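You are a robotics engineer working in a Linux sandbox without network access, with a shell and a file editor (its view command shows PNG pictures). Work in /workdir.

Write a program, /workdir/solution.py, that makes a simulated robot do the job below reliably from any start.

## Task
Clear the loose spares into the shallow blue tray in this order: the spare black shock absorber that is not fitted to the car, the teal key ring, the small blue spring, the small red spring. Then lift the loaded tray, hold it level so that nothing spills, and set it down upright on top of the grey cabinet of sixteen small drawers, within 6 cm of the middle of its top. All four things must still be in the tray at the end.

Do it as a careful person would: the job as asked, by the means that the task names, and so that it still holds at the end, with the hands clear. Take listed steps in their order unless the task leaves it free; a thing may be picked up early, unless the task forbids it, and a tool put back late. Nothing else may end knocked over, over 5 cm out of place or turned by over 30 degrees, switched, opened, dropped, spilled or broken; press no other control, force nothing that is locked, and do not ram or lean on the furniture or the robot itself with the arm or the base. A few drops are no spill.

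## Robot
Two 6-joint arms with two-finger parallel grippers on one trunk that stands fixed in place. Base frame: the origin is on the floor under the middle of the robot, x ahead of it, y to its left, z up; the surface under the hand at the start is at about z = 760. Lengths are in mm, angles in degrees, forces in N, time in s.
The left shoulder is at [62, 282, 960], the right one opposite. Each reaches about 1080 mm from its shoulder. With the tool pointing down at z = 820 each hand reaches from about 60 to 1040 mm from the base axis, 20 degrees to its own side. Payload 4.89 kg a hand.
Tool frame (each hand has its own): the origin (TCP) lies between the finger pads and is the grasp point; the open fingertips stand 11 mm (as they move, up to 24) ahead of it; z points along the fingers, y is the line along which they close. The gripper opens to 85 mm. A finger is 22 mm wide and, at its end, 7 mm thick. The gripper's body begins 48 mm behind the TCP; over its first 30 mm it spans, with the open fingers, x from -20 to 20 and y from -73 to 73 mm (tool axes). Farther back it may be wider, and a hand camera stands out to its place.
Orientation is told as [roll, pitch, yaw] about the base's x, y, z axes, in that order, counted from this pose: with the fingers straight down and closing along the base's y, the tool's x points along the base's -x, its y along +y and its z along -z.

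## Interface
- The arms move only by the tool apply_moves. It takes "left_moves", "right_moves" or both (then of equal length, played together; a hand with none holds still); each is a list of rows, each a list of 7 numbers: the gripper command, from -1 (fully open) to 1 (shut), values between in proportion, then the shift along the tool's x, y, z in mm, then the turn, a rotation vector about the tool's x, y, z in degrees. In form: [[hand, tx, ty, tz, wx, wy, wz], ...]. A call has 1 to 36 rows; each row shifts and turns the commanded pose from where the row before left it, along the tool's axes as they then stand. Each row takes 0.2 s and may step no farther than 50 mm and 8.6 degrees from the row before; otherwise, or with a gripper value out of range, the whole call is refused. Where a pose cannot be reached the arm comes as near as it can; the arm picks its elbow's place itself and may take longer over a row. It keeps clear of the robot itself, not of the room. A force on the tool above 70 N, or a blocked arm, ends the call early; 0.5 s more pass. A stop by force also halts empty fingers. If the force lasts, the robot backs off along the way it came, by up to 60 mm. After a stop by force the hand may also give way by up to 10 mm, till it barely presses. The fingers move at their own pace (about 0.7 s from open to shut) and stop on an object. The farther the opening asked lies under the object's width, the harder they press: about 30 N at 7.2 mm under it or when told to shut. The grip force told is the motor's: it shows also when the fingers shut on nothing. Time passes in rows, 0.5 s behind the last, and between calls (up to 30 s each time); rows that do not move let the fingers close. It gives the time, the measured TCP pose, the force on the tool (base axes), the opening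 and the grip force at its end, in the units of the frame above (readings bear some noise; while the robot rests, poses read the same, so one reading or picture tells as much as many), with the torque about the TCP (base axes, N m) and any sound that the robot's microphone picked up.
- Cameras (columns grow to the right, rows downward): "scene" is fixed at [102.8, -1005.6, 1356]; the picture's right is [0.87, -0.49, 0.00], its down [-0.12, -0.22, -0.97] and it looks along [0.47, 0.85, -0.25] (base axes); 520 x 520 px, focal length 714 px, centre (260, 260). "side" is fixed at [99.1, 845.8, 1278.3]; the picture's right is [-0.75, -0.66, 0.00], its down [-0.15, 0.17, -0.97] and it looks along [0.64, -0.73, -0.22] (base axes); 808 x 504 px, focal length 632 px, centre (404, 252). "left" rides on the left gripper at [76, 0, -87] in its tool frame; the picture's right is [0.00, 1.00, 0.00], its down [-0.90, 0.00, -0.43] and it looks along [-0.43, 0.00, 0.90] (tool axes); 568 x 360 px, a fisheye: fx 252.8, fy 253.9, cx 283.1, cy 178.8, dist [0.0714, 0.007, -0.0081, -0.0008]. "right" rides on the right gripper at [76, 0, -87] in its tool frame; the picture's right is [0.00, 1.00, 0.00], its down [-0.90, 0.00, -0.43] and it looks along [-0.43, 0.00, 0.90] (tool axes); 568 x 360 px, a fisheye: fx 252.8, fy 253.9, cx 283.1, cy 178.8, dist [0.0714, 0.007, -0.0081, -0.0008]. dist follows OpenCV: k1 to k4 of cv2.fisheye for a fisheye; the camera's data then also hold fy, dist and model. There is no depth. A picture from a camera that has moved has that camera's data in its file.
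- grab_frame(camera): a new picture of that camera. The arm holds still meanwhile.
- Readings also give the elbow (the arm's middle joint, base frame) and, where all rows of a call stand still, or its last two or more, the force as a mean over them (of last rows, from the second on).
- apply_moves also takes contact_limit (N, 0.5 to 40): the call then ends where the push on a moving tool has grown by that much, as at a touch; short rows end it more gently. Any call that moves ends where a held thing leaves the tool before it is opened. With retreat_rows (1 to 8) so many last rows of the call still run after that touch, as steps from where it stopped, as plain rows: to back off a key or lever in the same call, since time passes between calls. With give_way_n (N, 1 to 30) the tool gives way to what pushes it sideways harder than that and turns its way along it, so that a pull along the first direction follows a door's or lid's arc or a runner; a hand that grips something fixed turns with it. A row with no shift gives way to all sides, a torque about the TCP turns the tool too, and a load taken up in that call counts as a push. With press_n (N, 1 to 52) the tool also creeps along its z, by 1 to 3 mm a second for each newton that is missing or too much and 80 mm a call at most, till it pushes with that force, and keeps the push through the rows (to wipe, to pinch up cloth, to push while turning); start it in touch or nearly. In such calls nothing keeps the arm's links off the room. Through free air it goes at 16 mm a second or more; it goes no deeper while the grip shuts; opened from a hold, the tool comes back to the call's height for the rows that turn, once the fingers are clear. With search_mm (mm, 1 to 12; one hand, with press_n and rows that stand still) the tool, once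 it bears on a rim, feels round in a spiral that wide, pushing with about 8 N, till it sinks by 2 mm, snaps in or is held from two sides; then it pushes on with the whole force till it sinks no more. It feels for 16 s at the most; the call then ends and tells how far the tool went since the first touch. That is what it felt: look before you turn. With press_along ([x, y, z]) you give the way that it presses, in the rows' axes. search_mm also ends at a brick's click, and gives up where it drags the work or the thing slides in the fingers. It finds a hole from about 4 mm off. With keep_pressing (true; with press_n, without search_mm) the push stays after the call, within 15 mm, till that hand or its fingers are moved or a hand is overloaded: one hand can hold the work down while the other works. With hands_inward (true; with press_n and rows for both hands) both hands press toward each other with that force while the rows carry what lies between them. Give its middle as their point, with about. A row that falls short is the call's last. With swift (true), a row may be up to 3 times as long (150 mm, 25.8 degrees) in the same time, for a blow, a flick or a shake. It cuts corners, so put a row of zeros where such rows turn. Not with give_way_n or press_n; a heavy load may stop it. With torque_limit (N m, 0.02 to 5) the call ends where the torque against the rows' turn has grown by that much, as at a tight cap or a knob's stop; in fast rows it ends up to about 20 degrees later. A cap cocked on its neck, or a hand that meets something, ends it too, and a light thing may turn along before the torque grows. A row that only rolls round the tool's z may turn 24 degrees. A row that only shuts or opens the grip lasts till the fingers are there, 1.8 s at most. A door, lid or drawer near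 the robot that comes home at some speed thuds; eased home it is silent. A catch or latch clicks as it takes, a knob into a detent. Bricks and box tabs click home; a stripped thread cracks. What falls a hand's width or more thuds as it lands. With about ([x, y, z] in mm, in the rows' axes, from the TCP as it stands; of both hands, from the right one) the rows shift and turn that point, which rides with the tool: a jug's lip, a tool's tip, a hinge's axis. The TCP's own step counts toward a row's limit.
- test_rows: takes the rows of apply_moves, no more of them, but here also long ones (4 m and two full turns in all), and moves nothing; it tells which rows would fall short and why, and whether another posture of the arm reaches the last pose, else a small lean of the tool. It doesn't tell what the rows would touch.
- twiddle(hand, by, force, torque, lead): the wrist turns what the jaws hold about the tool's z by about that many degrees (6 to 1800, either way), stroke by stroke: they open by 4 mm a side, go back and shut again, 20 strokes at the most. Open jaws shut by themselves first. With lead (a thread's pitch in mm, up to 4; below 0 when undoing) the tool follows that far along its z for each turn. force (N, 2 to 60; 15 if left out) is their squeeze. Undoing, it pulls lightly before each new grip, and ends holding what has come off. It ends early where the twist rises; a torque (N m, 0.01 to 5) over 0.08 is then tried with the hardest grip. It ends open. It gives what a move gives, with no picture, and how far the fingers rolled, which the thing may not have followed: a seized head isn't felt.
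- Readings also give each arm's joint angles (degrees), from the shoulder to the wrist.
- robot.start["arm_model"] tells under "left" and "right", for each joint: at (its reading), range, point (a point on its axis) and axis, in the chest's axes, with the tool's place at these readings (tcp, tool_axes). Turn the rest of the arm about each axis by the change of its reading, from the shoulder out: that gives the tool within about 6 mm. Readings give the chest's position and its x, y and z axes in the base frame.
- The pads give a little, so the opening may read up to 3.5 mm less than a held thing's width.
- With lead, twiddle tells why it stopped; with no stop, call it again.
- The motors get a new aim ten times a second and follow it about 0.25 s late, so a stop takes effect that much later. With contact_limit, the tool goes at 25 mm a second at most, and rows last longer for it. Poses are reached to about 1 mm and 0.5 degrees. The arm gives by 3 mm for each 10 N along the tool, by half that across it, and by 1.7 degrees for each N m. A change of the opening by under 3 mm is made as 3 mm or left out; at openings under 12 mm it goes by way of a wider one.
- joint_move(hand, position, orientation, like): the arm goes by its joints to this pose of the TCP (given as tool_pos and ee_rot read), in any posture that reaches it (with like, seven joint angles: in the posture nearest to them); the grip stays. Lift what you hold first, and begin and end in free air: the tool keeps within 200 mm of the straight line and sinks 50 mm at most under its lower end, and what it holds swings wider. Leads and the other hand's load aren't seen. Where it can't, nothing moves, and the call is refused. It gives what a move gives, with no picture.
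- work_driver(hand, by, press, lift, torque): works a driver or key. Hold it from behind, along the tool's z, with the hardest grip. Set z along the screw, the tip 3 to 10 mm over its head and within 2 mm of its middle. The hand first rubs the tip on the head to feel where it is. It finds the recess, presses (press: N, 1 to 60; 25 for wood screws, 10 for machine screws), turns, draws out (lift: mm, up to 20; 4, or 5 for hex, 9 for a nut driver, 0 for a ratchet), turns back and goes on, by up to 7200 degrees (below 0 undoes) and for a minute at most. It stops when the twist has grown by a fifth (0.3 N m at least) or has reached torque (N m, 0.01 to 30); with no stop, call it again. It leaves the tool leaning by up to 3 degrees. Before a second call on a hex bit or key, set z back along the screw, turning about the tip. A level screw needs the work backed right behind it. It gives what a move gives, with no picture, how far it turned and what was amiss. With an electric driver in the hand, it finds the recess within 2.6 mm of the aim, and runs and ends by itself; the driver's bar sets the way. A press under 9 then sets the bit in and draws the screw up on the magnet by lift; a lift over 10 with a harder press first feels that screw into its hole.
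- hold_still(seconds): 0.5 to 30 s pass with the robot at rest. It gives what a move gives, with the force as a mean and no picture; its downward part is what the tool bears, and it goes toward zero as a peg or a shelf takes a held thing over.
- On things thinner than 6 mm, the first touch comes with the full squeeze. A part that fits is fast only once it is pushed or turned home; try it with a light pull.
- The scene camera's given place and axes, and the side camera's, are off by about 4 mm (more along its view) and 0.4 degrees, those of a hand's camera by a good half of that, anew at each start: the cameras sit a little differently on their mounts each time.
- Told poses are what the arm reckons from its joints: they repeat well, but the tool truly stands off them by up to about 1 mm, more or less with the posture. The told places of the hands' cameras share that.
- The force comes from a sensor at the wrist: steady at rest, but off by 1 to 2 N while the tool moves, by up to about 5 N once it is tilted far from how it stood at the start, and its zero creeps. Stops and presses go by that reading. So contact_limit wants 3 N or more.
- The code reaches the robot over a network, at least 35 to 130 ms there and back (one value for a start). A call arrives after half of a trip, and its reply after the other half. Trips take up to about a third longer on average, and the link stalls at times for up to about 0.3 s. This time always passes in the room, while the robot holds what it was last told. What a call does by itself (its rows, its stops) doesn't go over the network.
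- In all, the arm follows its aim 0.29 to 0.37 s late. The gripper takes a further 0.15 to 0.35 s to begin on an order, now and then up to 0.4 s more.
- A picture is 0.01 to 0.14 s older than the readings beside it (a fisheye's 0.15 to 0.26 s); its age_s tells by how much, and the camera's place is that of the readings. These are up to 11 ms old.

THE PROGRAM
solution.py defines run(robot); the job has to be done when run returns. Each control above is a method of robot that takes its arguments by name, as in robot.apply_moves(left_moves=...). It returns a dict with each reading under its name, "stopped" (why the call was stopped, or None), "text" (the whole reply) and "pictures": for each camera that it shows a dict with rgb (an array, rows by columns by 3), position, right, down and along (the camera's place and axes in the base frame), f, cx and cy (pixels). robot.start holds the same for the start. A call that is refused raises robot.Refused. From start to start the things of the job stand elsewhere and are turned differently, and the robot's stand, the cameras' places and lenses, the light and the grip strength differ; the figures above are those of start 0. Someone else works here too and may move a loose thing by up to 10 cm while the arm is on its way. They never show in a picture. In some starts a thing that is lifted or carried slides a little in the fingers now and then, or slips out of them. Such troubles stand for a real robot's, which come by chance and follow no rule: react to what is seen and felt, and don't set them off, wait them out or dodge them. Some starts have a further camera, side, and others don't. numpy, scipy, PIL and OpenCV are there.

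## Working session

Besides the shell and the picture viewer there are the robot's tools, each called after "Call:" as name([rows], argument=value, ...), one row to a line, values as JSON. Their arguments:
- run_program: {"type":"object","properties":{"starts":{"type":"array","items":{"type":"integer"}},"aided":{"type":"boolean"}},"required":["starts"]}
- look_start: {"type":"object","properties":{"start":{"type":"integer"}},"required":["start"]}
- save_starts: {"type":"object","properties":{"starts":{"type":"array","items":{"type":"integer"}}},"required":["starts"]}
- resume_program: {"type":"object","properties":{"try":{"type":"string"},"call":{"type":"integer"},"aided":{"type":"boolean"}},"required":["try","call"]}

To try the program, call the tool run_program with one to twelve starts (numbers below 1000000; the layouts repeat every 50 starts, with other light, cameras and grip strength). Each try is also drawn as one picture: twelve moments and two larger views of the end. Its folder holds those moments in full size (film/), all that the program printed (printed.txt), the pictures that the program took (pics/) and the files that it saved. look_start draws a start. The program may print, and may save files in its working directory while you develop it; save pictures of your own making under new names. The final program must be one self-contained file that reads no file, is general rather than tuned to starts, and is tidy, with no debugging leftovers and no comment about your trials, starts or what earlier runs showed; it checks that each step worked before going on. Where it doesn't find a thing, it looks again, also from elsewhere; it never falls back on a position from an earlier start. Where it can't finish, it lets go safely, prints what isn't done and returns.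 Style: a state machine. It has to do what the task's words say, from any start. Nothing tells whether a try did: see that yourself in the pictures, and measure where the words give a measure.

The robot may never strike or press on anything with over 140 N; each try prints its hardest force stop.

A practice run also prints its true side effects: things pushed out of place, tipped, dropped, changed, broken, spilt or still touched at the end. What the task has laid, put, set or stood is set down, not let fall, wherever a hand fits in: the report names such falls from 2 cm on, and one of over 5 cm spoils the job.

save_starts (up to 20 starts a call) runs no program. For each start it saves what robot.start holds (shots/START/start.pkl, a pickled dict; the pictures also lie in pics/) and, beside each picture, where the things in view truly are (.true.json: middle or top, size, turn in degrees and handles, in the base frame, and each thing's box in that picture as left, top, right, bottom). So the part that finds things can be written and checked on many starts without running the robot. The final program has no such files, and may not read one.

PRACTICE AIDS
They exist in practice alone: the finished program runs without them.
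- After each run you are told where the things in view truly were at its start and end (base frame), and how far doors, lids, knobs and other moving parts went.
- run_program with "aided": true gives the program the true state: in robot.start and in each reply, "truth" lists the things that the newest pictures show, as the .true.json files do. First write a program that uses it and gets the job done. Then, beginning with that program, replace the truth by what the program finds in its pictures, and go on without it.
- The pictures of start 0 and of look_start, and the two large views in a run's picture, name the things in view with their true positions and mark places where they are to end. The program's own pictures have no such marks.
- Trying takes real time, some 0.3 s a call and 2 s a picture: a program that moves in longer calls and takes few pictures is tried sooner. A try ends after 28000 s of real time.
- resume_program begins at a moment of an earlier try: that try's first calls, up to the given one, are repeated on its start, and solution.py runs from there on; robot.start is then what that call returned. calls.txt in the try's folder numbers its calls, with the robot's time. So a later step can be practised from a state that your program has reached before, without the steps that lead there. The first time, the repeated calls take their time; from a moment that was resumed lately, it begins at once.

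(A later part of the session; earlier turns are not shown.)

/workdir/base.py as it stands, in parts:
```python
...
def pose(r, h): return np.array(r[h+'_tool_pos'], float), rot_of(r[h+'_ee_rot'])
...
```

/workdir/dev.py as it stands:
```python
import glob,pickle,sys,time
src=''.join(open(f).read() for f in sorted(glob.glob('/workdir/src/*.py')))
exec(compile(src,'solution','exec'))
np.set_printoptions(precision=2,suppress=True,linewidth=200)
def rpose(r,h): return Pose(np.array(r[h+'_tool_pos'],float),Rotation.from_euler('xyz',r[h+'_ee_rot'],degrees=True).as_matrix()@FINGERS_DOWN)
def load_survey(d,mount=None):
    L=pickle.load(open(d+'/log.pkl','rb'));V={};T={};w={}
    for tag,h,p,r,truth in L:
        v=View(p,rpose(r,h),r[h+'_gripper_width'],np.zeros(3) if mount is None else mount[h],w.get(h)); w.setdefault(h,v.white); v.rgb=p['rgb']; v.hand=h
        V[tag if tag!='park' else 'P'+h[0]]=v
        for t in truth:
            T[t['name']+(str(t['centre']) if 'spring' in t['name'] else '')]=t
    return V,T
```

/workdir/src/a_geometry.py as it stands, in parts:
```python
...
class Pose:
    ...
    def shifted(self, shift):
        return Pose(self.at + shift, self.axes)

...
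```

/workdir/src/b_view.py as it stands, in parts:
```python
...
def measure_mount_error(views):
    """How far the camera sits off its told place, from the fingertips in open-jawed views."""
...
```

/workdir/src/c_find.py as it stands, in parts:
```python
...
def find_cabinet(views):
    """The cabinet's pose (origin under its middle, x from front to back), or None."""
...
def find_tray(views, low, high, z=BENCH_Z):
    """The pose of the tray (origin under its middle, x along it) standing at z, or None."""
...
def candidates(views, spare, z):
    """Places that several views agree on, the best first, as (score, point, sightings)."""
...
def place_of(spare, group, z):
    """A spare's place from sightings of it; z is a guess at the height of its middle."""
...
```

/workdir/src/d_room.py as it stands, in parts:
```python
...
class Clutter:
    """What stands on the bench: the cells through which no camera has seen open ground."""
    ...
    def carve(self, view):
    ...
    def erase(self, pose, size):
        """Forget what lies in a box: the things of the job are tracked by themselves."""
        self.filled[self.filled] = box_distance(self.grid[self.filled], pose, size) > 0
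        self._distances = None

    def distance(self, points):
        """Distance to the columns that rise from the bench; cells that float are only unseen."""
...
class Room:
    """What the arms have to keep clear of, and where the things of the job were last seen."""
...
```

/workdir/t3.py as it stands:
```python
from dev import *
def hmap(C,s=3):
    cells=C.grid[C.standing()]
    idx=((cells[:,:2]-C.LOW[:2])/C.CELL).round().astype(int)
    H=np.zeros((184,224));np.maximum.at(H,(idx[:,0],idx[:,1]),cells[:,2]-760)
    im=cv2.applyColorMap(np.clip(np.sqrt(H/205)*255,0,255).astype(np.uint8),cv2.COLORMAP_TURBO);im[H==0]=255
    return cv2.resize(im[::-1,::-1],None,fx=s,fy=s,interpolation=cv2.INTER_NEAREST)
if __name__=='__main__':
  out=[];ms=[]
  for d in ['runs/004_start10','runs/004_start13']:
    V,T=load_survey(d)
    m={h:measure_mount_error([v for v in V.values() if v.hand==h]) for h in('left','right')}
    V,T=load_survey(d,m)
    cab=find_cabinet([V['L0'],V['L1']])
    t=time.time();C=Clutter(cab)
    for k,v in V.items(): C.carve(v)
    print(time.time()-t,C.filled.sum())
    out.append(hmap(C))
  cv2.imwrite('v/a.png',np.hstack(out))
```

```bash
cd /workdir; ls src; cat > t5.py <<'E'
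from dev import *
from t3 import *
import types
def build(d):
    s=int(d.split('start')[1]); st=pickle.load(open(f'shots/{s}/start.pkl','rb'))
    rb=types.SimpleNamespace(start=st); arms=[Arm(rb,'left'),Arm(rb,'right')]
    V,T=load_survey(d)
    m={h:measure_mount_error([v for v in V.values() if v.hand==h]) for h in('left','right')}
    V,T=load_survey(d,m)
    room=Room();room.cabinet=find_cabinet([V['L0'],V['L1']]);room.clutter=Clutter(room.cabinet)
    for v in V.values(): room.clutter.carve(v)
    vs=[v for k,v in V.items() if k not in('Pl','Pr','L0','L1')]
    room.tray=find_tray(vs,(250,-550),(1100,550))
    for sp in SPARES:
        p=room.spares[sp]=place_of(sp,candidates(vs,sp,775)[0][2],775)
        room.clutter.erase(p.pose.shifted(-20*UP),p.size+[26 if sp.kind=='fob' else 12,12,50])
    return room,arms,V,T
def heights(room,c,r=16,step=2):
    C=room.clutter;C.distance(np.zeros((1,3)));solid=C._distances==0
    H=np.where(solid.any(2),solid.sum(2)*5-1,0)
    i,j=((c[:2]-C.LOW[:2])/5).round().astype(int)
    print('rows: +x up; cols: +y left; step',5*step)
    for a in range(i+r,i-r-1,-step): print(' '.join('%3d'%H[a,b] if H[a,b] else '  .' for b in range(j+r,j-r-1,-step)))
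if __name__=='__main__':
  for d,sp in(('runs/004_start13',SHOCK),('runs/004_start3',KEY_RING)):
    room,arms,V,T=build(d)
    print(d,room.spares[sp].pose.at);heights(room,room.spares[sp].pose.at)
E
python3 t5.py
```

```text
a_geometry.py
b_view.py
c_find.py
d_room.py
e_arm.py
runs/004_start13 [ 879.71 -326.25  774.99]
rows: +x up; cols: +y left; step 10
139 119  69  69  54  49  39   .   .  24  19  19  19  19  19  19  19
104  79  74  64  59  49  49   9   9  34  29  24  24  24  24  24  24
 84  84  74  64  64  64  24  19  19  44  34  34  34  34  34  34  34
 89  84  79  79  74  54  34  29   .  44  44  44  39  39  39  39  39
 94  94  94  84  64  59  39  34  44  54  54  54  49  49  49  49  49
  .  99  94  24  29  69  49  44  64  59  64  64  54  54  54  54  54
  .   .   .  34  39  79  24  14  14  69  69  74  64  64  64  64  64
  .   .   .  44  49   .   .   .   .   .   .   .  74  74  74  74  74
  .   .   .  54  54   .   .   .   .   .   .   .  79  79  79  79  79
  .   .   .   .  64   .   .   .   .   .   .   .  89  89  89  89  89
  .   .   .   .   .   .  34  54 109  49  49 134  94  94  94  94  94
  .   .   .   .   .   .   .  64 179 144  54 144 104 104 104 104 104
  .   .   .   .   .   .   .   . 184 149  64  64 109 109 109 109 109
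  .   .   .   .   .   .   .   .   . 154 164  74 119 119 119 119 119
  .   .   .   .   .   .   .   .   .   4  19  79  84 124 124 124 124
 14  14  14  14  14  14  14  14  19  19  24  29  89 134 134 134 134
 24  24  24  24  24  24  24  24  29  29  34  29  94 144 144 144 144
runs/004_start3 [966.79 -28.12 773.9 ]
rows: +x up; cols: +y left; step 10
  .   .   .   .   .   .   .   .   .   .   .   .   .   .   .   .   .
  .   .   .   .   .   .   .   .   .   .   .   .   .   .   .   .   .
  .   .   .   .   .   .   .   .   .   .   .   .   .   .   .   .  54
  .   .   .   .   .   .   .   .   .   .   .   .   .   .   .  49  64
  .   .   .   .   .   .   .   .   .   .   .   .   .   9  34  79  69
  9   .   .   .   .   .   .   .   .   .   .   .   .  19  99  89  84
 14   .   .   .   .   .   .   4   9   4   .   .   .  39 104  94  89
 14   .   .   .   .   4   .   .   .   .   .   .   .  44 139 114  94
 14   .   .   .   .   .   .   .   .   .   .   .   .  39  69  99  99
 14   .   .   .   .   .   .   .   .   .   .   .   .   .  59 104 104
 14   .   .   .   .   .  34  39  39  39   .   .   .   .  54  89 109
  9   .   .   .   .   .  34  49   .  49   .   .   .   .   .  74 134
  9   .   .   .   .   .   .   .   .   .   .   .   .   .   .   .   .
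  4   .   .   .   .   .   .   .   .   .   .   .   .   .   .   .   .
  9   .   .   .   .   .   .   .   .   .   .   .   .   .   .   .   .
  9  14   .   .   .   .   .   .   .   .   .   .   .   .   .   .   .
  9  14   .   .   .   .   .   .   .   .   .   .   .   .   .   .   .
```

```bash
cd /workdir && ls -la . src runs | head -80 && cat src/a_geometry.py
```

```text
.:
total 88
drwxr-xr-x  8 agent agent 4096 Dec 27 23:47 .
drwxr-xr-x 22 root  root  4096 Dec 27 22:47 ..
-rw-r--r--  1 agent agent 2517 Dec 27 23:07 base.py
-rw-r--r--  1 agent agent  781 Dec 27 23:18 dev.py
-rw-r--r--  1 agent agent 1253 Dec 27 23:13 ex_body.py
-rw-r--r--  1 agent agent 2043 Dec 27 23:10 m1.py
-rw-r--r--  1 agent agent  923 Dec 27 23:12 m2.py
-rw-r--r--  1 agent agent 1505 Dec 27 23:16 m3.py
-rw-r--r--  1 agent agent  607 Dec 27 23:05 mont.py
drwxr-xr-x  2 agent agent 4096 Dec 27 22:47 pics
drwxr-xr-x 11 agent agent 4096 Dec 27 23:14 runs
drwxr-xr-x 32 agent agent 4096 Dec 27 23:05 shots
-rw-r--r--  1 agent agent 3770 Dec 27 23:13 solution.py
drwxr-xr-x  2 agent agent 4096 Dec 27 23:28 src
drwxr-xr-x  3 agent agent 4096 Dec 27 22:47 start0
-rw-r--r--  1 agent agent 1135 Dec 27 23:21 t1.py
-rw-r--r--  1 agent agent  988 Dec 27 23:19 t2.py
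-rw-r--r--  1 agent agent  845 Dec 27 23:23 t3.py
-rw-r--r--  1 agent agent 1533 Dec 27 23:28 t4.py
-rw-r--r--  1 agent agent 1406 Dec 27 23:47 t5.py
-rw-r--r--  1 agent agent  640 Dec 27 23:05 tab.py
drwxr-xr-x  2 agent agent 4096 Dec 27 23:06 v

runs:
total 44
drwxr-xr-x 11 agent agent 4096 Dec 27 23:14 .
drwxr-xr-x  8 agent agent 4096 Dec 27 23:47 ..
drwxr-xr-x  4 agent agent 4096 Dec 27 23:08 003_start0
drwxr-xr-x  4 agent agent 4096 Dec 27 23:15 004_start1
drwxr-xr-x  4 agent agent 4096 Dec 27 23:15 004_start10
drwxr-xr-x  4 agent agent 4096 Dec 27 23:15 004_start11
drwxr-xr-x  4 agent agent 4096 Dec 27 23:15 004_start13
drwxr-xr-x  4 agent agent 4096 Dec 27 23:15 004_start16
drwxr-xr-x  4 agent agent 4096 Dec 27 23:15 004_start19
drwxr-xr-x  4 agent agent 4096 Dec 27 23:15 004_start3
drwxr-xr-x  4 agent agent 4096 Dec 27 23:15 004_start8

src:
total 72
drwxr-xr-x 2 agent agent  4096 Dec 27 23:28 .
drwxr-xr-x 8 agent agent  4096 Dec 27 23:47 ..
-rw-r--r-- 1 agent agent  5157 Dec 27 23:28 a_geometry.py
-rw-r--r-- 1 agent agent  8357 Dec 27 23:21 b_view.py
-rw-r--r-- 1 agent agent 12666 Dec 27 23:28 c_find.py
-rw-r--r-- 1 agent agent  4829 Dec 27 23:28 d_room.py
-rw-r--r-- 1 agent agent 16840 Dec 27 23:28 e_arm.py
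"""Clear four spares into the blue tray and set the tray on the drawer cabinet.

Everything is found with the two hand cameras. Lengths are mm, angles degrees,
all in the base frame unless a name says otherwise. The job itself is the state
machine in class Job at the end of this file.
"""
from dataclasses import dataclass, replace
from itertools import product

import cv2
import numpy as np
from scipy import ndimage
from scipy.optimize import least_squares
from scipy.spatial import ConvexHull, cKDTree
from scipy.spatial.transform import Rotation

BENCH_Z = 760.0
UP = np.array([0.0, 0.0, 1.0])
FINGERS_DOWN = np.diag([-1.0, 1.0, -1.0])
FULL_OPENING = 85.0
CABINET_SIZE = np.array([160.0, 400.0, 300.0])
TRAY_SIZE = np.array([100.0, 75.0, 20.0])
TRAY_WALL = 2.5
TRAY_FLOOR = 2.5
HOVER = 50.0
OVER_CABINET = 22.0
RELEASE_GAP = 5.0


# ---------------------------------------------------------------- geometry

def unit(vector):
    return vector / np.maximum(np.linalg.norm(vector, axis=-1, keepdims=True), 1e-9)


def turned(axis, degrees):
    """The rotation matrix of a turn about an axis."""
    return Rotation.from_rotvec(np.radians(degrees) * np.asarray(axis, float)).as_matrix()


def heading(vector):
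    return float(np.degrees(np.arctan2(vector[1], vector[0])))


def wrapped(degrees, period=360.0):
    return (degrees + period / 2) % period - period / 2


@dataclass(frozen=True)
class Pose:
    """A frame: its origin, and its axes as the columns of a matrix."""
    at: np.ndarray
    axes: np.ndarray

    @staticmethod
    def level(at, yaw=0.0):
        return Pose(np.array(at, float), turned(UP, yaw))

    @staticmethod
    def tool(at, yaw=0.0, pitch=0.0, roll=0.0):
        """Fingers down; pitch swings their tips toward the yaw, roll to its left."""
        lean = turned([0, 1, 0], -pitch) @ turned([1, 0, 0], roll)
        return Pose(np.array(at, float), turned(UP, yaw) @ lean @ FINGERS_DOWN)

    @property
    def yaw(self):
        return heading(self.axes[:, 0])

    def __matmul__(self, other):
        return Pose(self.outward(other.at), self.axes @ other.axes)

    def inverse(self):
        return Pose(-self.at @ self.axes, self.axes.T)

    def outward(self, points):
        """Points of this frame, in the frame around it."""
        return np.asarray(points, float) @ self.axes.T + self.at

    def inward(self, points):
        return (np.asarray(points, float) - self.at) @ self.axes

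    def shifted(self, shift):
        return Pose(self.at + shift, self.axes)

    def turn_to(self, other):
        """The rotation vector, in this frame's axes, that leads to the other's."""
        return Rotation.from_matrix(self.axes.T @ other.axes).as_rotvec(degrees=True)

    def steps_to(self, other, step, turn):
        """Evenly spaced poses up to the other one, which is the last of them."""
        shift, spin = other.at - self.at, self.turn_to(other)
        count = int(max(np.linalg.norm(shift) / step, np.linalg.norm(spin) / turn)) + 1
        parts = np.arange(1, count + 1)[:, None] / count
        spins = Rotation.from_rotvec(parts * spin, degrees=True).as_matrix()
        return [Pose(self.at + part * shift, self.axes @ s) for part, s in zip(parts, spins)]


def box_corners(xs, ys, zs):
    return np.array(list(product(xs, ys, zs)), float)


def rounded_rectangle(length, width, radius, z):
    angles = np.radians([0, 30, 60, 90])
    quarter = (np.array([length / 2 - radius, width / 2 - radius])
               + radius * np.column_stack([np.cos(angles), np.sin(angles)]))
    return np.array([[sx * x, sy * y, z] for sx, sy in product((1, -1), repeat=2)
                     for x, y in quarter])


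def box_distance(points, pose, size):
    """Signed distance to a box that stands on the origin of the pose."""
    beyond = np.abs(pose.inward(points) - [0, 0, size[2] / 2]) - np.asarray(size) / 2
    return (np.linalg.norm(np.maximum(beyond, 0), axis=-1)
            + np.minimum(beyond.max(axis=-1), 0))


def fingertip_depth(opening):
    """How far ahead of the TCP the fingertips stand: they swing on a parallel linkage."""
    return np.sqrt(57.15 ** 2 - (opening / 2 - 6.2) ** 2) - 33.1


def finger_pad(opening, side):
    tip = fingertip_depth(opening)
    return box_corners((-11, 11), side * (opening / 2 + np.array([0, 7])), (tip, tip - 37))


def hand_parts(opening):
    """Convex pieces of the gripper that show in its own camera, in the tool frame."""
    tip, half = fingertip_depth(opening), opening / 2
    parts = [box_corners((-20, 20), (-40, 40), (-51, -75))]
    for side in (1, -1):
        knuckle = box_corners((-20, 20), side * (half + np.array([0, 26])), (tip - 42, tip - 52))
        parts += [finger_pad(opening, side),
                  box_corners((-9, 9), side * (half + np.array([4, 14])), (tip - 4, tip - 42)),
                  np.vstack([knuckle, box_corners((-20, 20), (side * 5, side * 70), (-75,))])]
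    return parts


TRAY_SHAPE = np.vstack([rounded_rectangle(*TRAY_SIZE[:2], 9.0, TRAY_SIZE[2]),
                        rounded_rectangle(*TRAY_SIZE[:2] - 1, 9.0, 1.0)])
CABINET_SHAPE = box_corners((-0.5, 0.5), (-0.5, 0.5), (0, 1)) * CABINET_SIZE
```

```bash
cd /workdir && cat src/b_view.py src/c_find.py
```

```text
# ---------------------------------------------------------------- pictures

def ramp(values, zero, one):
    return np.clip((values - zero) / (one - zero), 0, 1)


def sample(image, pixels, outside=0.0):
    """Bilinear samples of an image at pixel positions (..., 2)."""
    return ndimage.map_coordinates(image, [pixels[..., 1], pixels[..., 0]], order=1, cval=outside)


class View:
    """One picture of a hand's fisheye camera, balanced so that the bench is white."""

    def __init__(self, picture, tool, opening, mount_error, white=None):
        self.tool, self.opening = tool, opening
        self.origin = np.array(picture["position"], float) + tool.axes @ mount_error
        self.axes = np.array([picture["right"], picture["down"], picture["along"]], float)
        self.focal = np.array([picture["f"], picture.get("fy", picture["f"])])
        self.centre = np.array([picture["cx"], picture["cy"]])
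        self.distortion = np.append(np.array(picture["dist"])[::-1], 1.0)
        rgb = cv2.GaussianBlur(picture["rgb"].astype(np.float32), (0, 0), 0.6)
        self.shape = rgb.shape[:2]
        self.open = self._open_mask(mount_error)
        self.white = self._bench_colour(rgb, white)
        red, green, blue = np.moveaxis(rgb / self.white + 0.02, 2, 0).astype(np.float32)
        self.light = (red + green + blue) / 3
        self.red, self.blue = np.log(red / green), np.log(blue / green)
        self.blue_over_red = blue - red

    def _open_mask(self, mount_error):
        """Pixels that show the room, not the hand or the lens's rim."""
        mask = np.zeros(self.shape, np.uint8)
        cv2.circle(mask, tuple(self.centre.astype(int).tolist()), int(1.12 * self.focal[0]), 1, -1)
        for part in hand_parts(self.opening):
            cv2.fillPoly(mask, [self.contour(self.tool.outward(part)).round().astype(np.int32)], 0)
        margin = 7 if mount_error.any() else 15
        return cv2.erode(mask, np.ones((margin, margin), np.uint8), borderValue=0) > 0

    def _bench_colour(self, rgb, known):
        ground = np.stack(np.meshgrid(np.arange(300, 1000, 8.0), np.arange(-400, 400, 8.0),
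                                      [BENCH_Z]), -1).reshape(-1, 3)
        columns, rows = self.project(ground[self.shows(ground)]).astype(int).T
        colours = rgb[rows, columns]
        if known is not None:
            ratio = colours / known
            level = ratio.mean(axis=1)
            colours = colours[(np.ptp(ratio, axis=1) < 0.15 * level) & (level > 0.7)]
            if len(colours) < 200:
                return known
        level = colours.mean(axis=1)
        return np.median(colours[level >= np.median(level)], axis=0)

    def project(self, points):
        local = (points - self.origin) @ self.axes.T
        off_axis = np.hypot(local[..., 0], local[..., 1]) + 1e-9
        angle = np.minimum(np.arctan2(off_axis, local[..., 2]), 1.5)
        radius = angle * np.polyval(self.distortion, angle * angle)
        return self.centre + self.focal * local[..., :2] * (radius / off_axis)[..., None]

    def rays(self, pixels):
        plane = (np.asarray(pixels, float) - self.centre) / self.focal
        angle = radius = np.linalg.norm(plane, axis=-1, keepdims=True) + 1e-9
        for _ in range(8):
            angle = radius / np.polyval(self.distortion, angle * angle)
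        return np.concatenate([plane / radius * np.sin(angle), np.cos(angle)], -1) @ self.axes

    def on_plane(self, pixels, z):
        rays = self.rays(pixels)
        return self.origin + rays * (z - self.origin[2]) / np.minimum(rays[..., 2:], -1e-3)

    def lookup(self, image, points):
        """An image's nearest pixels at these points; zero outside the picture."""
        pixels = self.project(points).round().astype(int) + 1
        return np.pad(image, 1)[np.clip(pixels[..., 1], 0, self.shape[0] + 1),
                                np.clip(pixels[..., 0], 0, self.shape[1] + 1)]

    def shows(self, points):
        return self.lookup(self.open, points)

    def outline(self, corners, spacing=0.012):
        """Points round a convex body's silhouette, as (corner, next corner, part of the way)."""
        rays = unit(corners - self.origin)
        middle = unit(rays.mean(axis=0))
        across = unit(np.cross(self.axes[1], middle))
        flat = rays @ np.array([across, np.cross(middle, across)]).T
        hull = ConvexHull(flat / np.maximum(rays @ middle, 0.05)[:, None]).vertices
        first, second, along = [], [], []
        for a, b in zip(hull, np.roll(hull, -1)):
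            count = int(np.linalg.norm(rays[a] - rays[b]) / spacing) + 1
            first += [a] * count
            second += [b] * count
            along += list((np.arange(count) + 0.5) / count)
        return np.array(first), np.array(second), np.array(along)[:, None]

    def contour(self, corners, spacing=0.012):
        first, second, along = self.outline(corners, spacing)
        return self.project(corners[first] + along * (corners[second] - corners[first]))


def match_edges(view, image, usable, corners, reach):
    """Look for the edge across each point of a silhouette; also count the points looked at."""
    offsets = np.arange(-reach - 1.5, reach + 1.6, 0.5)
    first, second, along = view.outline(corners)
    edge = corners[second] - corners[first]
    pixels = view.project(corners[first] + along * edge)
    tangent = unit(view.project(corners[first] + (along + 0.01) * edge) - pixels)
    normal = tangent[:, ::-1] * [1, -1]
    line = pixels[:, None] + offsets[:, None] * normal[:, None]
    profile = sample(image, line)
    fall = np.maximum(profile[:, :-6] - profile[:, 6:], 0)
    near_peak = np.abs(np.arange(fall.shape[1]) - fall.argmax(axis=1)[:, None]) <= 4
    weight = (fall * near_peak) ** 3 + 1e-12
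    found = pixels + (weight @ offsets[3:-3] / weight.sum(axis=1))[:, None] * normal
    seen = sample(usable.astype(np.float32), line).min(axis=1) > 0.99
    good = seen & (fall.max(axis=1) > 0.25)
    return [part[good] for part in (first, second, along, normal, found)], seen.sum()


def fit_outline(layers, values, reaches, stiffness=0.0):
    """Adjust values until silhouettes lie on the edges of their images.

    A layer is (view, image, usable, body): body(values) gives the corners of a convex body,
    and the image is high inside it and low around it. Returns the values and the share of
    the usable outline that was found where it belongs.
    """
    start = np.array(values, float)
    change, share = np.zeros(len(start)), 0.0
    for reach in reaches:
        matches, counts = zip(*[match_edges(view, image, usable, body(start + change), reach)
                                for view, image, usable, body in layers])

        def misses(trial):
            parts = []
            for (view, _, _, body), (first, second, along, normal, found) in zip(layers, matches):
                corners = body(start + trial)
                pixels = view.project(corners[first] + along * (corners[second] - corners[first]))
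                parts.append(((pixels - found) * normal).sum(axis=1))
            return np.concatenate(parts)

        if len(misses(change)) < 12:
            return start + change, 0.0
        change = least_squares(lambda c: np.append(misses(c), np.multiply(stiffness, c)), change,
                               loss="cauchy", f_scale=max(1.0, reach / 4), max_nfev=15).x
        share = (np.abs(misses(change)) < 2.0).sum() / sum(counts)
    return start + change, share


def measure_mount_error(views):
    """How far the camera sits off its told place, from the fingertips in open-jawed views."""
    view = views[0]
    darkness = 1 - np.percentile([np.minimum(v.light, 0.7) for v in views], 80, axis=0) / 0.7
    layers = []
    for side in (1, -1):
        pad = view.tool.outward(finger_pad(view.opening, side))
        column, row = view.project(pad[[0, 4]].mean(axis=0)).astype(int).tolist()
        tip = np.zeros(view.shape, np.uint8)
        cv2.rectangle(tip, (column - 30 * side, row - 40), (column + 14 * side, row + 45), 1, -1)
        layers.append((view, darkness, tip, lambda s, pad=pad: pad - view.tool.axes @ s))
    shift, share = fit_outline(layers, np.zeros(3), (7, 4, 3), stiffness=0.3)
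    told = [v.tool.inward(v.origin) for v in views]
    return shift + told[0] - np.mean(told, axis=0) if share > 0.6 else np.zeros(3)


# ---------------------------------------------------------------- the cabinet and the tray

def neutral(view):
    """How surely a pixel has the hue of the bench, which the grey cabinet shares."""
    return (ramp(np.abs(view.red + 0.02), 0.17, 0.09)
            * ramp(view.blue, -0.26, -0.06) * ramp(view.blue, 0.22, 0.12))


def find_cabinet(views):
    """The cabinet's pose (origin under its middle, x from front to back), or None."""
    gains = [((neutral(view) * ramp(view.light, 0.1, 0.2) * ramp(view.light, 0.8, 0.6) - 0.45)
              * view.open)[2::4, 2::4] for view in views]

    def body(values):
        return Pose.level([values[0], values[1], BENCH_Z], values[2]).outward(CABINET_SHAPE)

    def grey_covered(values):
        total = 0.0
        for view, gain in zip(views, gains):
            pixels = (view.contour(body(values), spacing=0.15) / 4).astype(np.int32)
            total += gain[cv2.fillPoly(np.zeros(gain.shape, np.uint8), [pixels], 1) > 0].sum()
        return total

    best = max(product(range(700, 1200, 40), range(-400, 640, 40), (0,)), key=grey_covered)
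    for step in (16, 6):
        best = max((np.add(best, np.multiply(move, (step, step, step / 3)))
                    for move in product((-2, -1, 0, 1, 2), repeat=3)), key=grey_covered)
    layers = [(view, 1.5 * neutral(view) * ramp(view.light, 1.0, 0.25), view.open, body)
              for view in views]
    (x, y, yaw), share = fit_outline(layers, best, (10, 6, 4, 3, 3))
    return Pose.level([x, y, BENCH_Z], yaw) if share > 0.6 else None


def ground_grid(low, high, step, z):
    xs, ys = np.arange(low[0], high[0], step), np.arange(low[1], high[1], step)
    return np.stack(np.meshgrid(xs, ys, [z], indexing="ij"), -1)[:, :, 0]


def best_match(images, templates, step, reach, yaws):
    """The score, grid index and yaw at which weighted regions best fit gridded images.

    templates(x, y) gives one weight array for each image, in the thing's own axes.
    """
    offsets = np.arange(-int(reach / step), int(reach / step) + 1) * step
    x, y = np.meshgrid(offsets, offsets, indexing="ij")
    best = (-np.inf, None, None)
    for yaw in yaws:
        cos, sin = np.cos(np.radians(yaw)), np.sin(np.radians(yaw))
        scores = sum(cv2.filter2D(image.astype(np.float32), -1, weights.astype(np.float32),
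                                  borderType=cv2.BORDER_CONSTANT)
                     for image, weights in zip(images, templates(cos * x + sin * y,
                                                                 cos * y - sin * x)))
        if scores.max() > best[0]:
            best = (scores.max(), np.unravel_index(scores.argmax(), scores.shape), yaw)
    return best


def tray_blue(view):
    return ramp(view.blue, 0.26, 0.36) * ramp(view.red, -0.15, -0.3) * (view.light > 0.12)


def fit_tray(views, guess, free=(0, 1, 5), reaches=(12, 8, 5, 3, 3)):
    """Refine a tray pose on its outline; free lists which of x, y, z and the turns may change."""
    def moved(values):
        change = np.zeros(6)
        change[list(free)] = values
        spin = Rotation.from_rotvec(change[3:], degrees=True).as_matrix()
        return guess @ Pose(change[:3], spin)

    layers = [(view, np.clip(view.blue_over_red / 0.3, 0, 1.5), view.open,
               lambda values: moved(values).outward(TRAY_SHAPE)) for view in views]
    values, share = fit_outline(layers, np.zeros(len(free)), reaches, stiffness=0.02)
    return moved(values) if share > 0.6 else None


def find_tray(views, low, high, z=BENCH_Z):
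    """The pose of the tray (origin under its middle, x along it) standing at z, or None."""
    def template(x, y):
        beyond = np.maximum(np.abs(x) - TRAY_SIZE[0] / 2, np.abs(y) - TRAY_SIZE[1] / 2)
        inside, around = beyond < 0, (beyond > 4) & (beyond < 16)
        return [inside / inside.sum() - around / around.sum()]

    grid = ground_grid(low, high, 3.0, z + 12)
    shown = sum(view.shows(grid) for view in views)
    blue = sum(view.lookup(tray_blue(view) * view.open, grid) for view in views)
    score, index, yaw = best_match([blue / np.maximum(shown, 1)], template, 3.0, 90,
                                   range(0, 180, 6))
    if score < 0.35:
        return None
    guess = Pose.level([*grid[index][:2], z], yaw)
    views = [view for view in views if view.lookup(tray_blue(view) * view.open,
                                                   guess.outward(TRAY_SHAPE * 0.8)).mean() > 0.4]
    return fit_tray(views, guess) if views else None


# ---------------------------------------------------------------- the spares

@dataclass(frozen=True)
class Spare:
    """A loose part. Its frame has x along its length when it lies."""
    name: str
    kind: str
    length: float
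    width: float
    height: float
    tint: object
    spread: tuple


SHOCK = Spare("shock absorber", "shock", 62, 18, 16,
              lambda v: np.minimum(v.red + v.blue, 2.5 * v.blue + 0.1) / 2 * (v.light < 0.6),
              (2.0, 8.5, 4.0, 15.0))
KEY_RING = Spare("key ring", "fob", 44, 17, 7,
                 lambda v: (-v.red - 2.5 * np.abs(v.blue + 0.06)) * v.light / 1.5,
                 (2.0, 7.0, 4.0, 13.0))
BLUE_SPRING = Spare("blue spring", "spring", 24, 14, 14,
                    lambda v: (v.blue + 0.8 * np.minimum(v.red, 0) - 2 * np.maximum(v.red, 0)),
                    (2.5, 7.0, 3.5, 10.0))
RED_SPRING = Spare("red spring", "spring", 24, 14, 14,
                   lambda v: 0.7 * (v.red - 1.2 * np.abs(v.blue)),
                   (2.5, 7.0, 3.5, 10.0))
SPARES = (SHOCK, KEY_RING, BLUE_SPRING, RED_SPRING)


@dataclass
class Sighting:
    """A patch of a spare's colour in one view."""
    view: View
    ray: np.ndarray
    covariance: np.ndarray
    yaw: float
    score: float

    def at_height(self, z):
        return self.view.origin + self.ray * (z - self.view.origin[2]) / self.ray[2]

    def miss(self, point):
        return np.linalg.norm(np.cross(point - self.view.origin, self.ray))


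def sightings(view, spare, z):
    """Patches that have the spare's colour and size if they lie at about this height."""
    tint = np.maximum(spare.tint(view), 0) * view.open * (view.light > 0.07)
    smooth = cv2.GaussianBlur(tint.astype(np.float32), (0, 0), 1.0)
    scale = view.focal[0] / max(view.origin[2] - z, 100)
    gap = 2 * int(1.5 * scale) + 1
    mask = cv2.morphologyEx((smooth > 0.05).astype(np.uint8), cv2.MORPH_CLOSE,
                            np.ones((gap, gap), np.uint8))
    labels, _ = ndimage.label(mask)
    plain = np.maximum(neutral(view) * (view.light > 0.45), tray_blue(view))
    found = []
    for label, (rows, columns) in enumerate(ndimage.find_objects(labels), 1):
        pad = int(4 + 4 * scale)
        window = (slice(max(rows.start - pad, 0), rows.stop + pad),
                  slice(max(columns.start - pad, 0), columns.stop + pad))
        patch = labels[window] == label
        if not 12 <= patch.sum() <= 20000 or smooth[window][patch].max() < 0.075:
            continue
        distance = ndimage.distance_transform_edt(~patch)
        if not view.open[window][distance < 2].all():
            continue
        weights = tint[window][patch] + 1e-6
        rays = view.rays(np.argwhere(patch)[:, ::-1] + [window[1].start, window[0].start])
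        ray = unit(weights @ rays)
        if ray[2] > -0.35:
            continue
        reach = (z - view.origin[2]) / ray[2]
        covariance = np.cov(rays.T * reach, aweights=weights)
        thin, long = np.sqrt(np.linalg.eigvalsh(covariance)[1:])
        if not (spare.spread[0] < thin < spare.spread[1]
                and spare.spread[2] < long < spare.spread[3]):
            continue
        ground = rays[:, :2] / rays[:, 2:]
        yaw = heading(np.linalg.eigh(np.cov(ground.T, aweights=weights))[1][:, 1])
        around = (distance > 2) & (distance <= pad) & view.open[window]
        sighting = Sighting(view, ray, covariance, yaw, plain[window][around].mean())
        if spare.kind == "shock":
            sighting = match_shock(sighting, z)
        elif spare.kind == "spring" and view.light[window][patch].mean() < 0.36:
            continue
        if sighting.score > 0.3:
            found.append(sighting)
    return found


def match_shock(sighting, z):
    """Refine a purple patch on the shock absorber's shape: dark cap, wine-red body, blue coil."""
    def template(x, y):
        def mean_of(near, far, inner, outer):
            region = (ramp(np.abs(x - (near + far) / 2), (far - near + 1) / 2, (far - near - 1) / 2)
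                      * ramp(np.abs(y), outer + 0.5, outer - 0.5) * (np.abs(y) >= inner))
            return region / region.sum()
        dark = (mean_of(-24, 14, 0, 8.5) - 0.7 * mean_of(-24, 12, 9.5, 15)
                - 0.15 * mean_of(-32, -25, 6, 12) - 0.15 * mean_of(-38, -32, 0, 8))
        return [0.7 * dark, 0.5 * (mean_of(-13, 14, 0, 7) - mean_of(-24, -14, 0, 8))]

    view, middle = sighting.view, sighting.at_height(z)
    grid = ground_grid(middle - 48, middle + 48, 1.0, z)
    pixels = view.project(grid)
    images = [sample(ramp(view.light, 0.75, 0.35), pixels, 0.5),
              sample(ramp(SHOCK.tint(view), 0.04, 0.16), pixels)]
    yaw = best_match(images, template, 1.0, 40, range(0, 360, 12))[2]
    score, index, yaw = best_match(images, template, 1.0, 40, range(yaw - 10, yaw + 11, 2))
    return replace(sighting, ray=unit(grid[index] - view.origin), yaw=yaw, score=score)


def meet(group, z, trust=0.02):
    """The point nearest to the rays of some sightings, drawn lightly toward the height z."""
    matrix, vector = trust * np.outer(UP, UP), trust * z * UP
    for sighting in group:
        across = np.eye(3) - np.outer(sighting.ray, sighting.ray)
        matrix, vector = matrix + across, vector + across @ sighting.view.origin
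    return np.linalg.solve(matrix, vector)


def candidates(views, spare, z):
    """Places that several views agree on, the best first, as (score, point, sightings)."""
    pool = [sighting for view in views for sighting in sightings(view, spare, z)]
    found = []
    while pool:
        groups = []
        for seed, lift in product(pool, (-8, 0, 8, 16)):
            point = seed.at_height(z + lift)
            group = [s for s in pool if s.miss(point) < 7]
            groups.append((sum(s.score for s in group), group))
        score, group = max(groups, key=lambda entry: entry[0])
        pool = [s for s in pool if not any(s is member for member in group)]
        found.append((score, meet(group, z), group))
    return found


@dataclass
class Place:
    """Where a spare is: a level pose under its middle, and its extent along that pose's axes."""
    pose: Pose
    size: np.ndarray

    @property
    def middle(self):
        return self.pose.at + UP * self.size[2] / 2

    @property
    def upright(self):
        return self.size[2] > self.size[0]


def spring_axis(group):
    """The axis, upright or level, that best explains the spread of a spring's patches."""
    def misfit(axis):
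        along = np.outer(axis, axis)
        model = 48.0 * along + 21.0 * (np.eye(3) - along)
        total = 0.0
        for sighting in group:
            across = np.eye(3) - np.outer(sighting.ray, sighting.ray)
            error = across @ model @ across - sighting.covariance
            total += np.sum((error - np.trace(error) / 2 * across) ** 2)
        return total

    return min([UP] + [turned(UP, yaw)[:, 0] for yaw in range(0, 180, 6)], key=misfit)


def ring_side(group, middle, yaw):
    """The fob's yaw, turned so that its x axis points to the brass ring."""
    def brass(direction):
        patch = Pose.level(middle, direction).outward(ground_grid((20, -14), (38, 14), 1.0, -2))
        return sum(s.view.lookup((s.view.blue < -0.2) & s.view.open, patch).sum() for s in group)

    return max((yaw, yaw + 180), key=brass)


def place_of(spare, group, z):
    """A spare's place from sightings of it; z is a guess at the height of its middle."""
    middle = meet(group, z, trust=0.002)
    size = np.array([spare.length, spare.width, spare.height], float)
    if spare.kind == "spring":
        axis = spring_axis(group)
        yaw = heading(axis)
        size = size[::-1] if axis[2] else size
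    else:
        steep = np.array([s.ray[2] ** 4 for s in group])
        yaw = np.degrees(np.angle(steep @ np.exp(2j * np.radians([s.yaw for s in group])))) / 2
        yaw = ring_side(group, middle, yaw) if spare.kind == "fob" else yaw
    ground = middle[2] - size[2] / 2
    if ground < BENCH_Z + 4:
        ground = BENCH_Z
        middle = meet(group, ground + size[2] / 2, trust=10)
    return Place(Pose.level([*middle[:2], ground], yaw), size)
```

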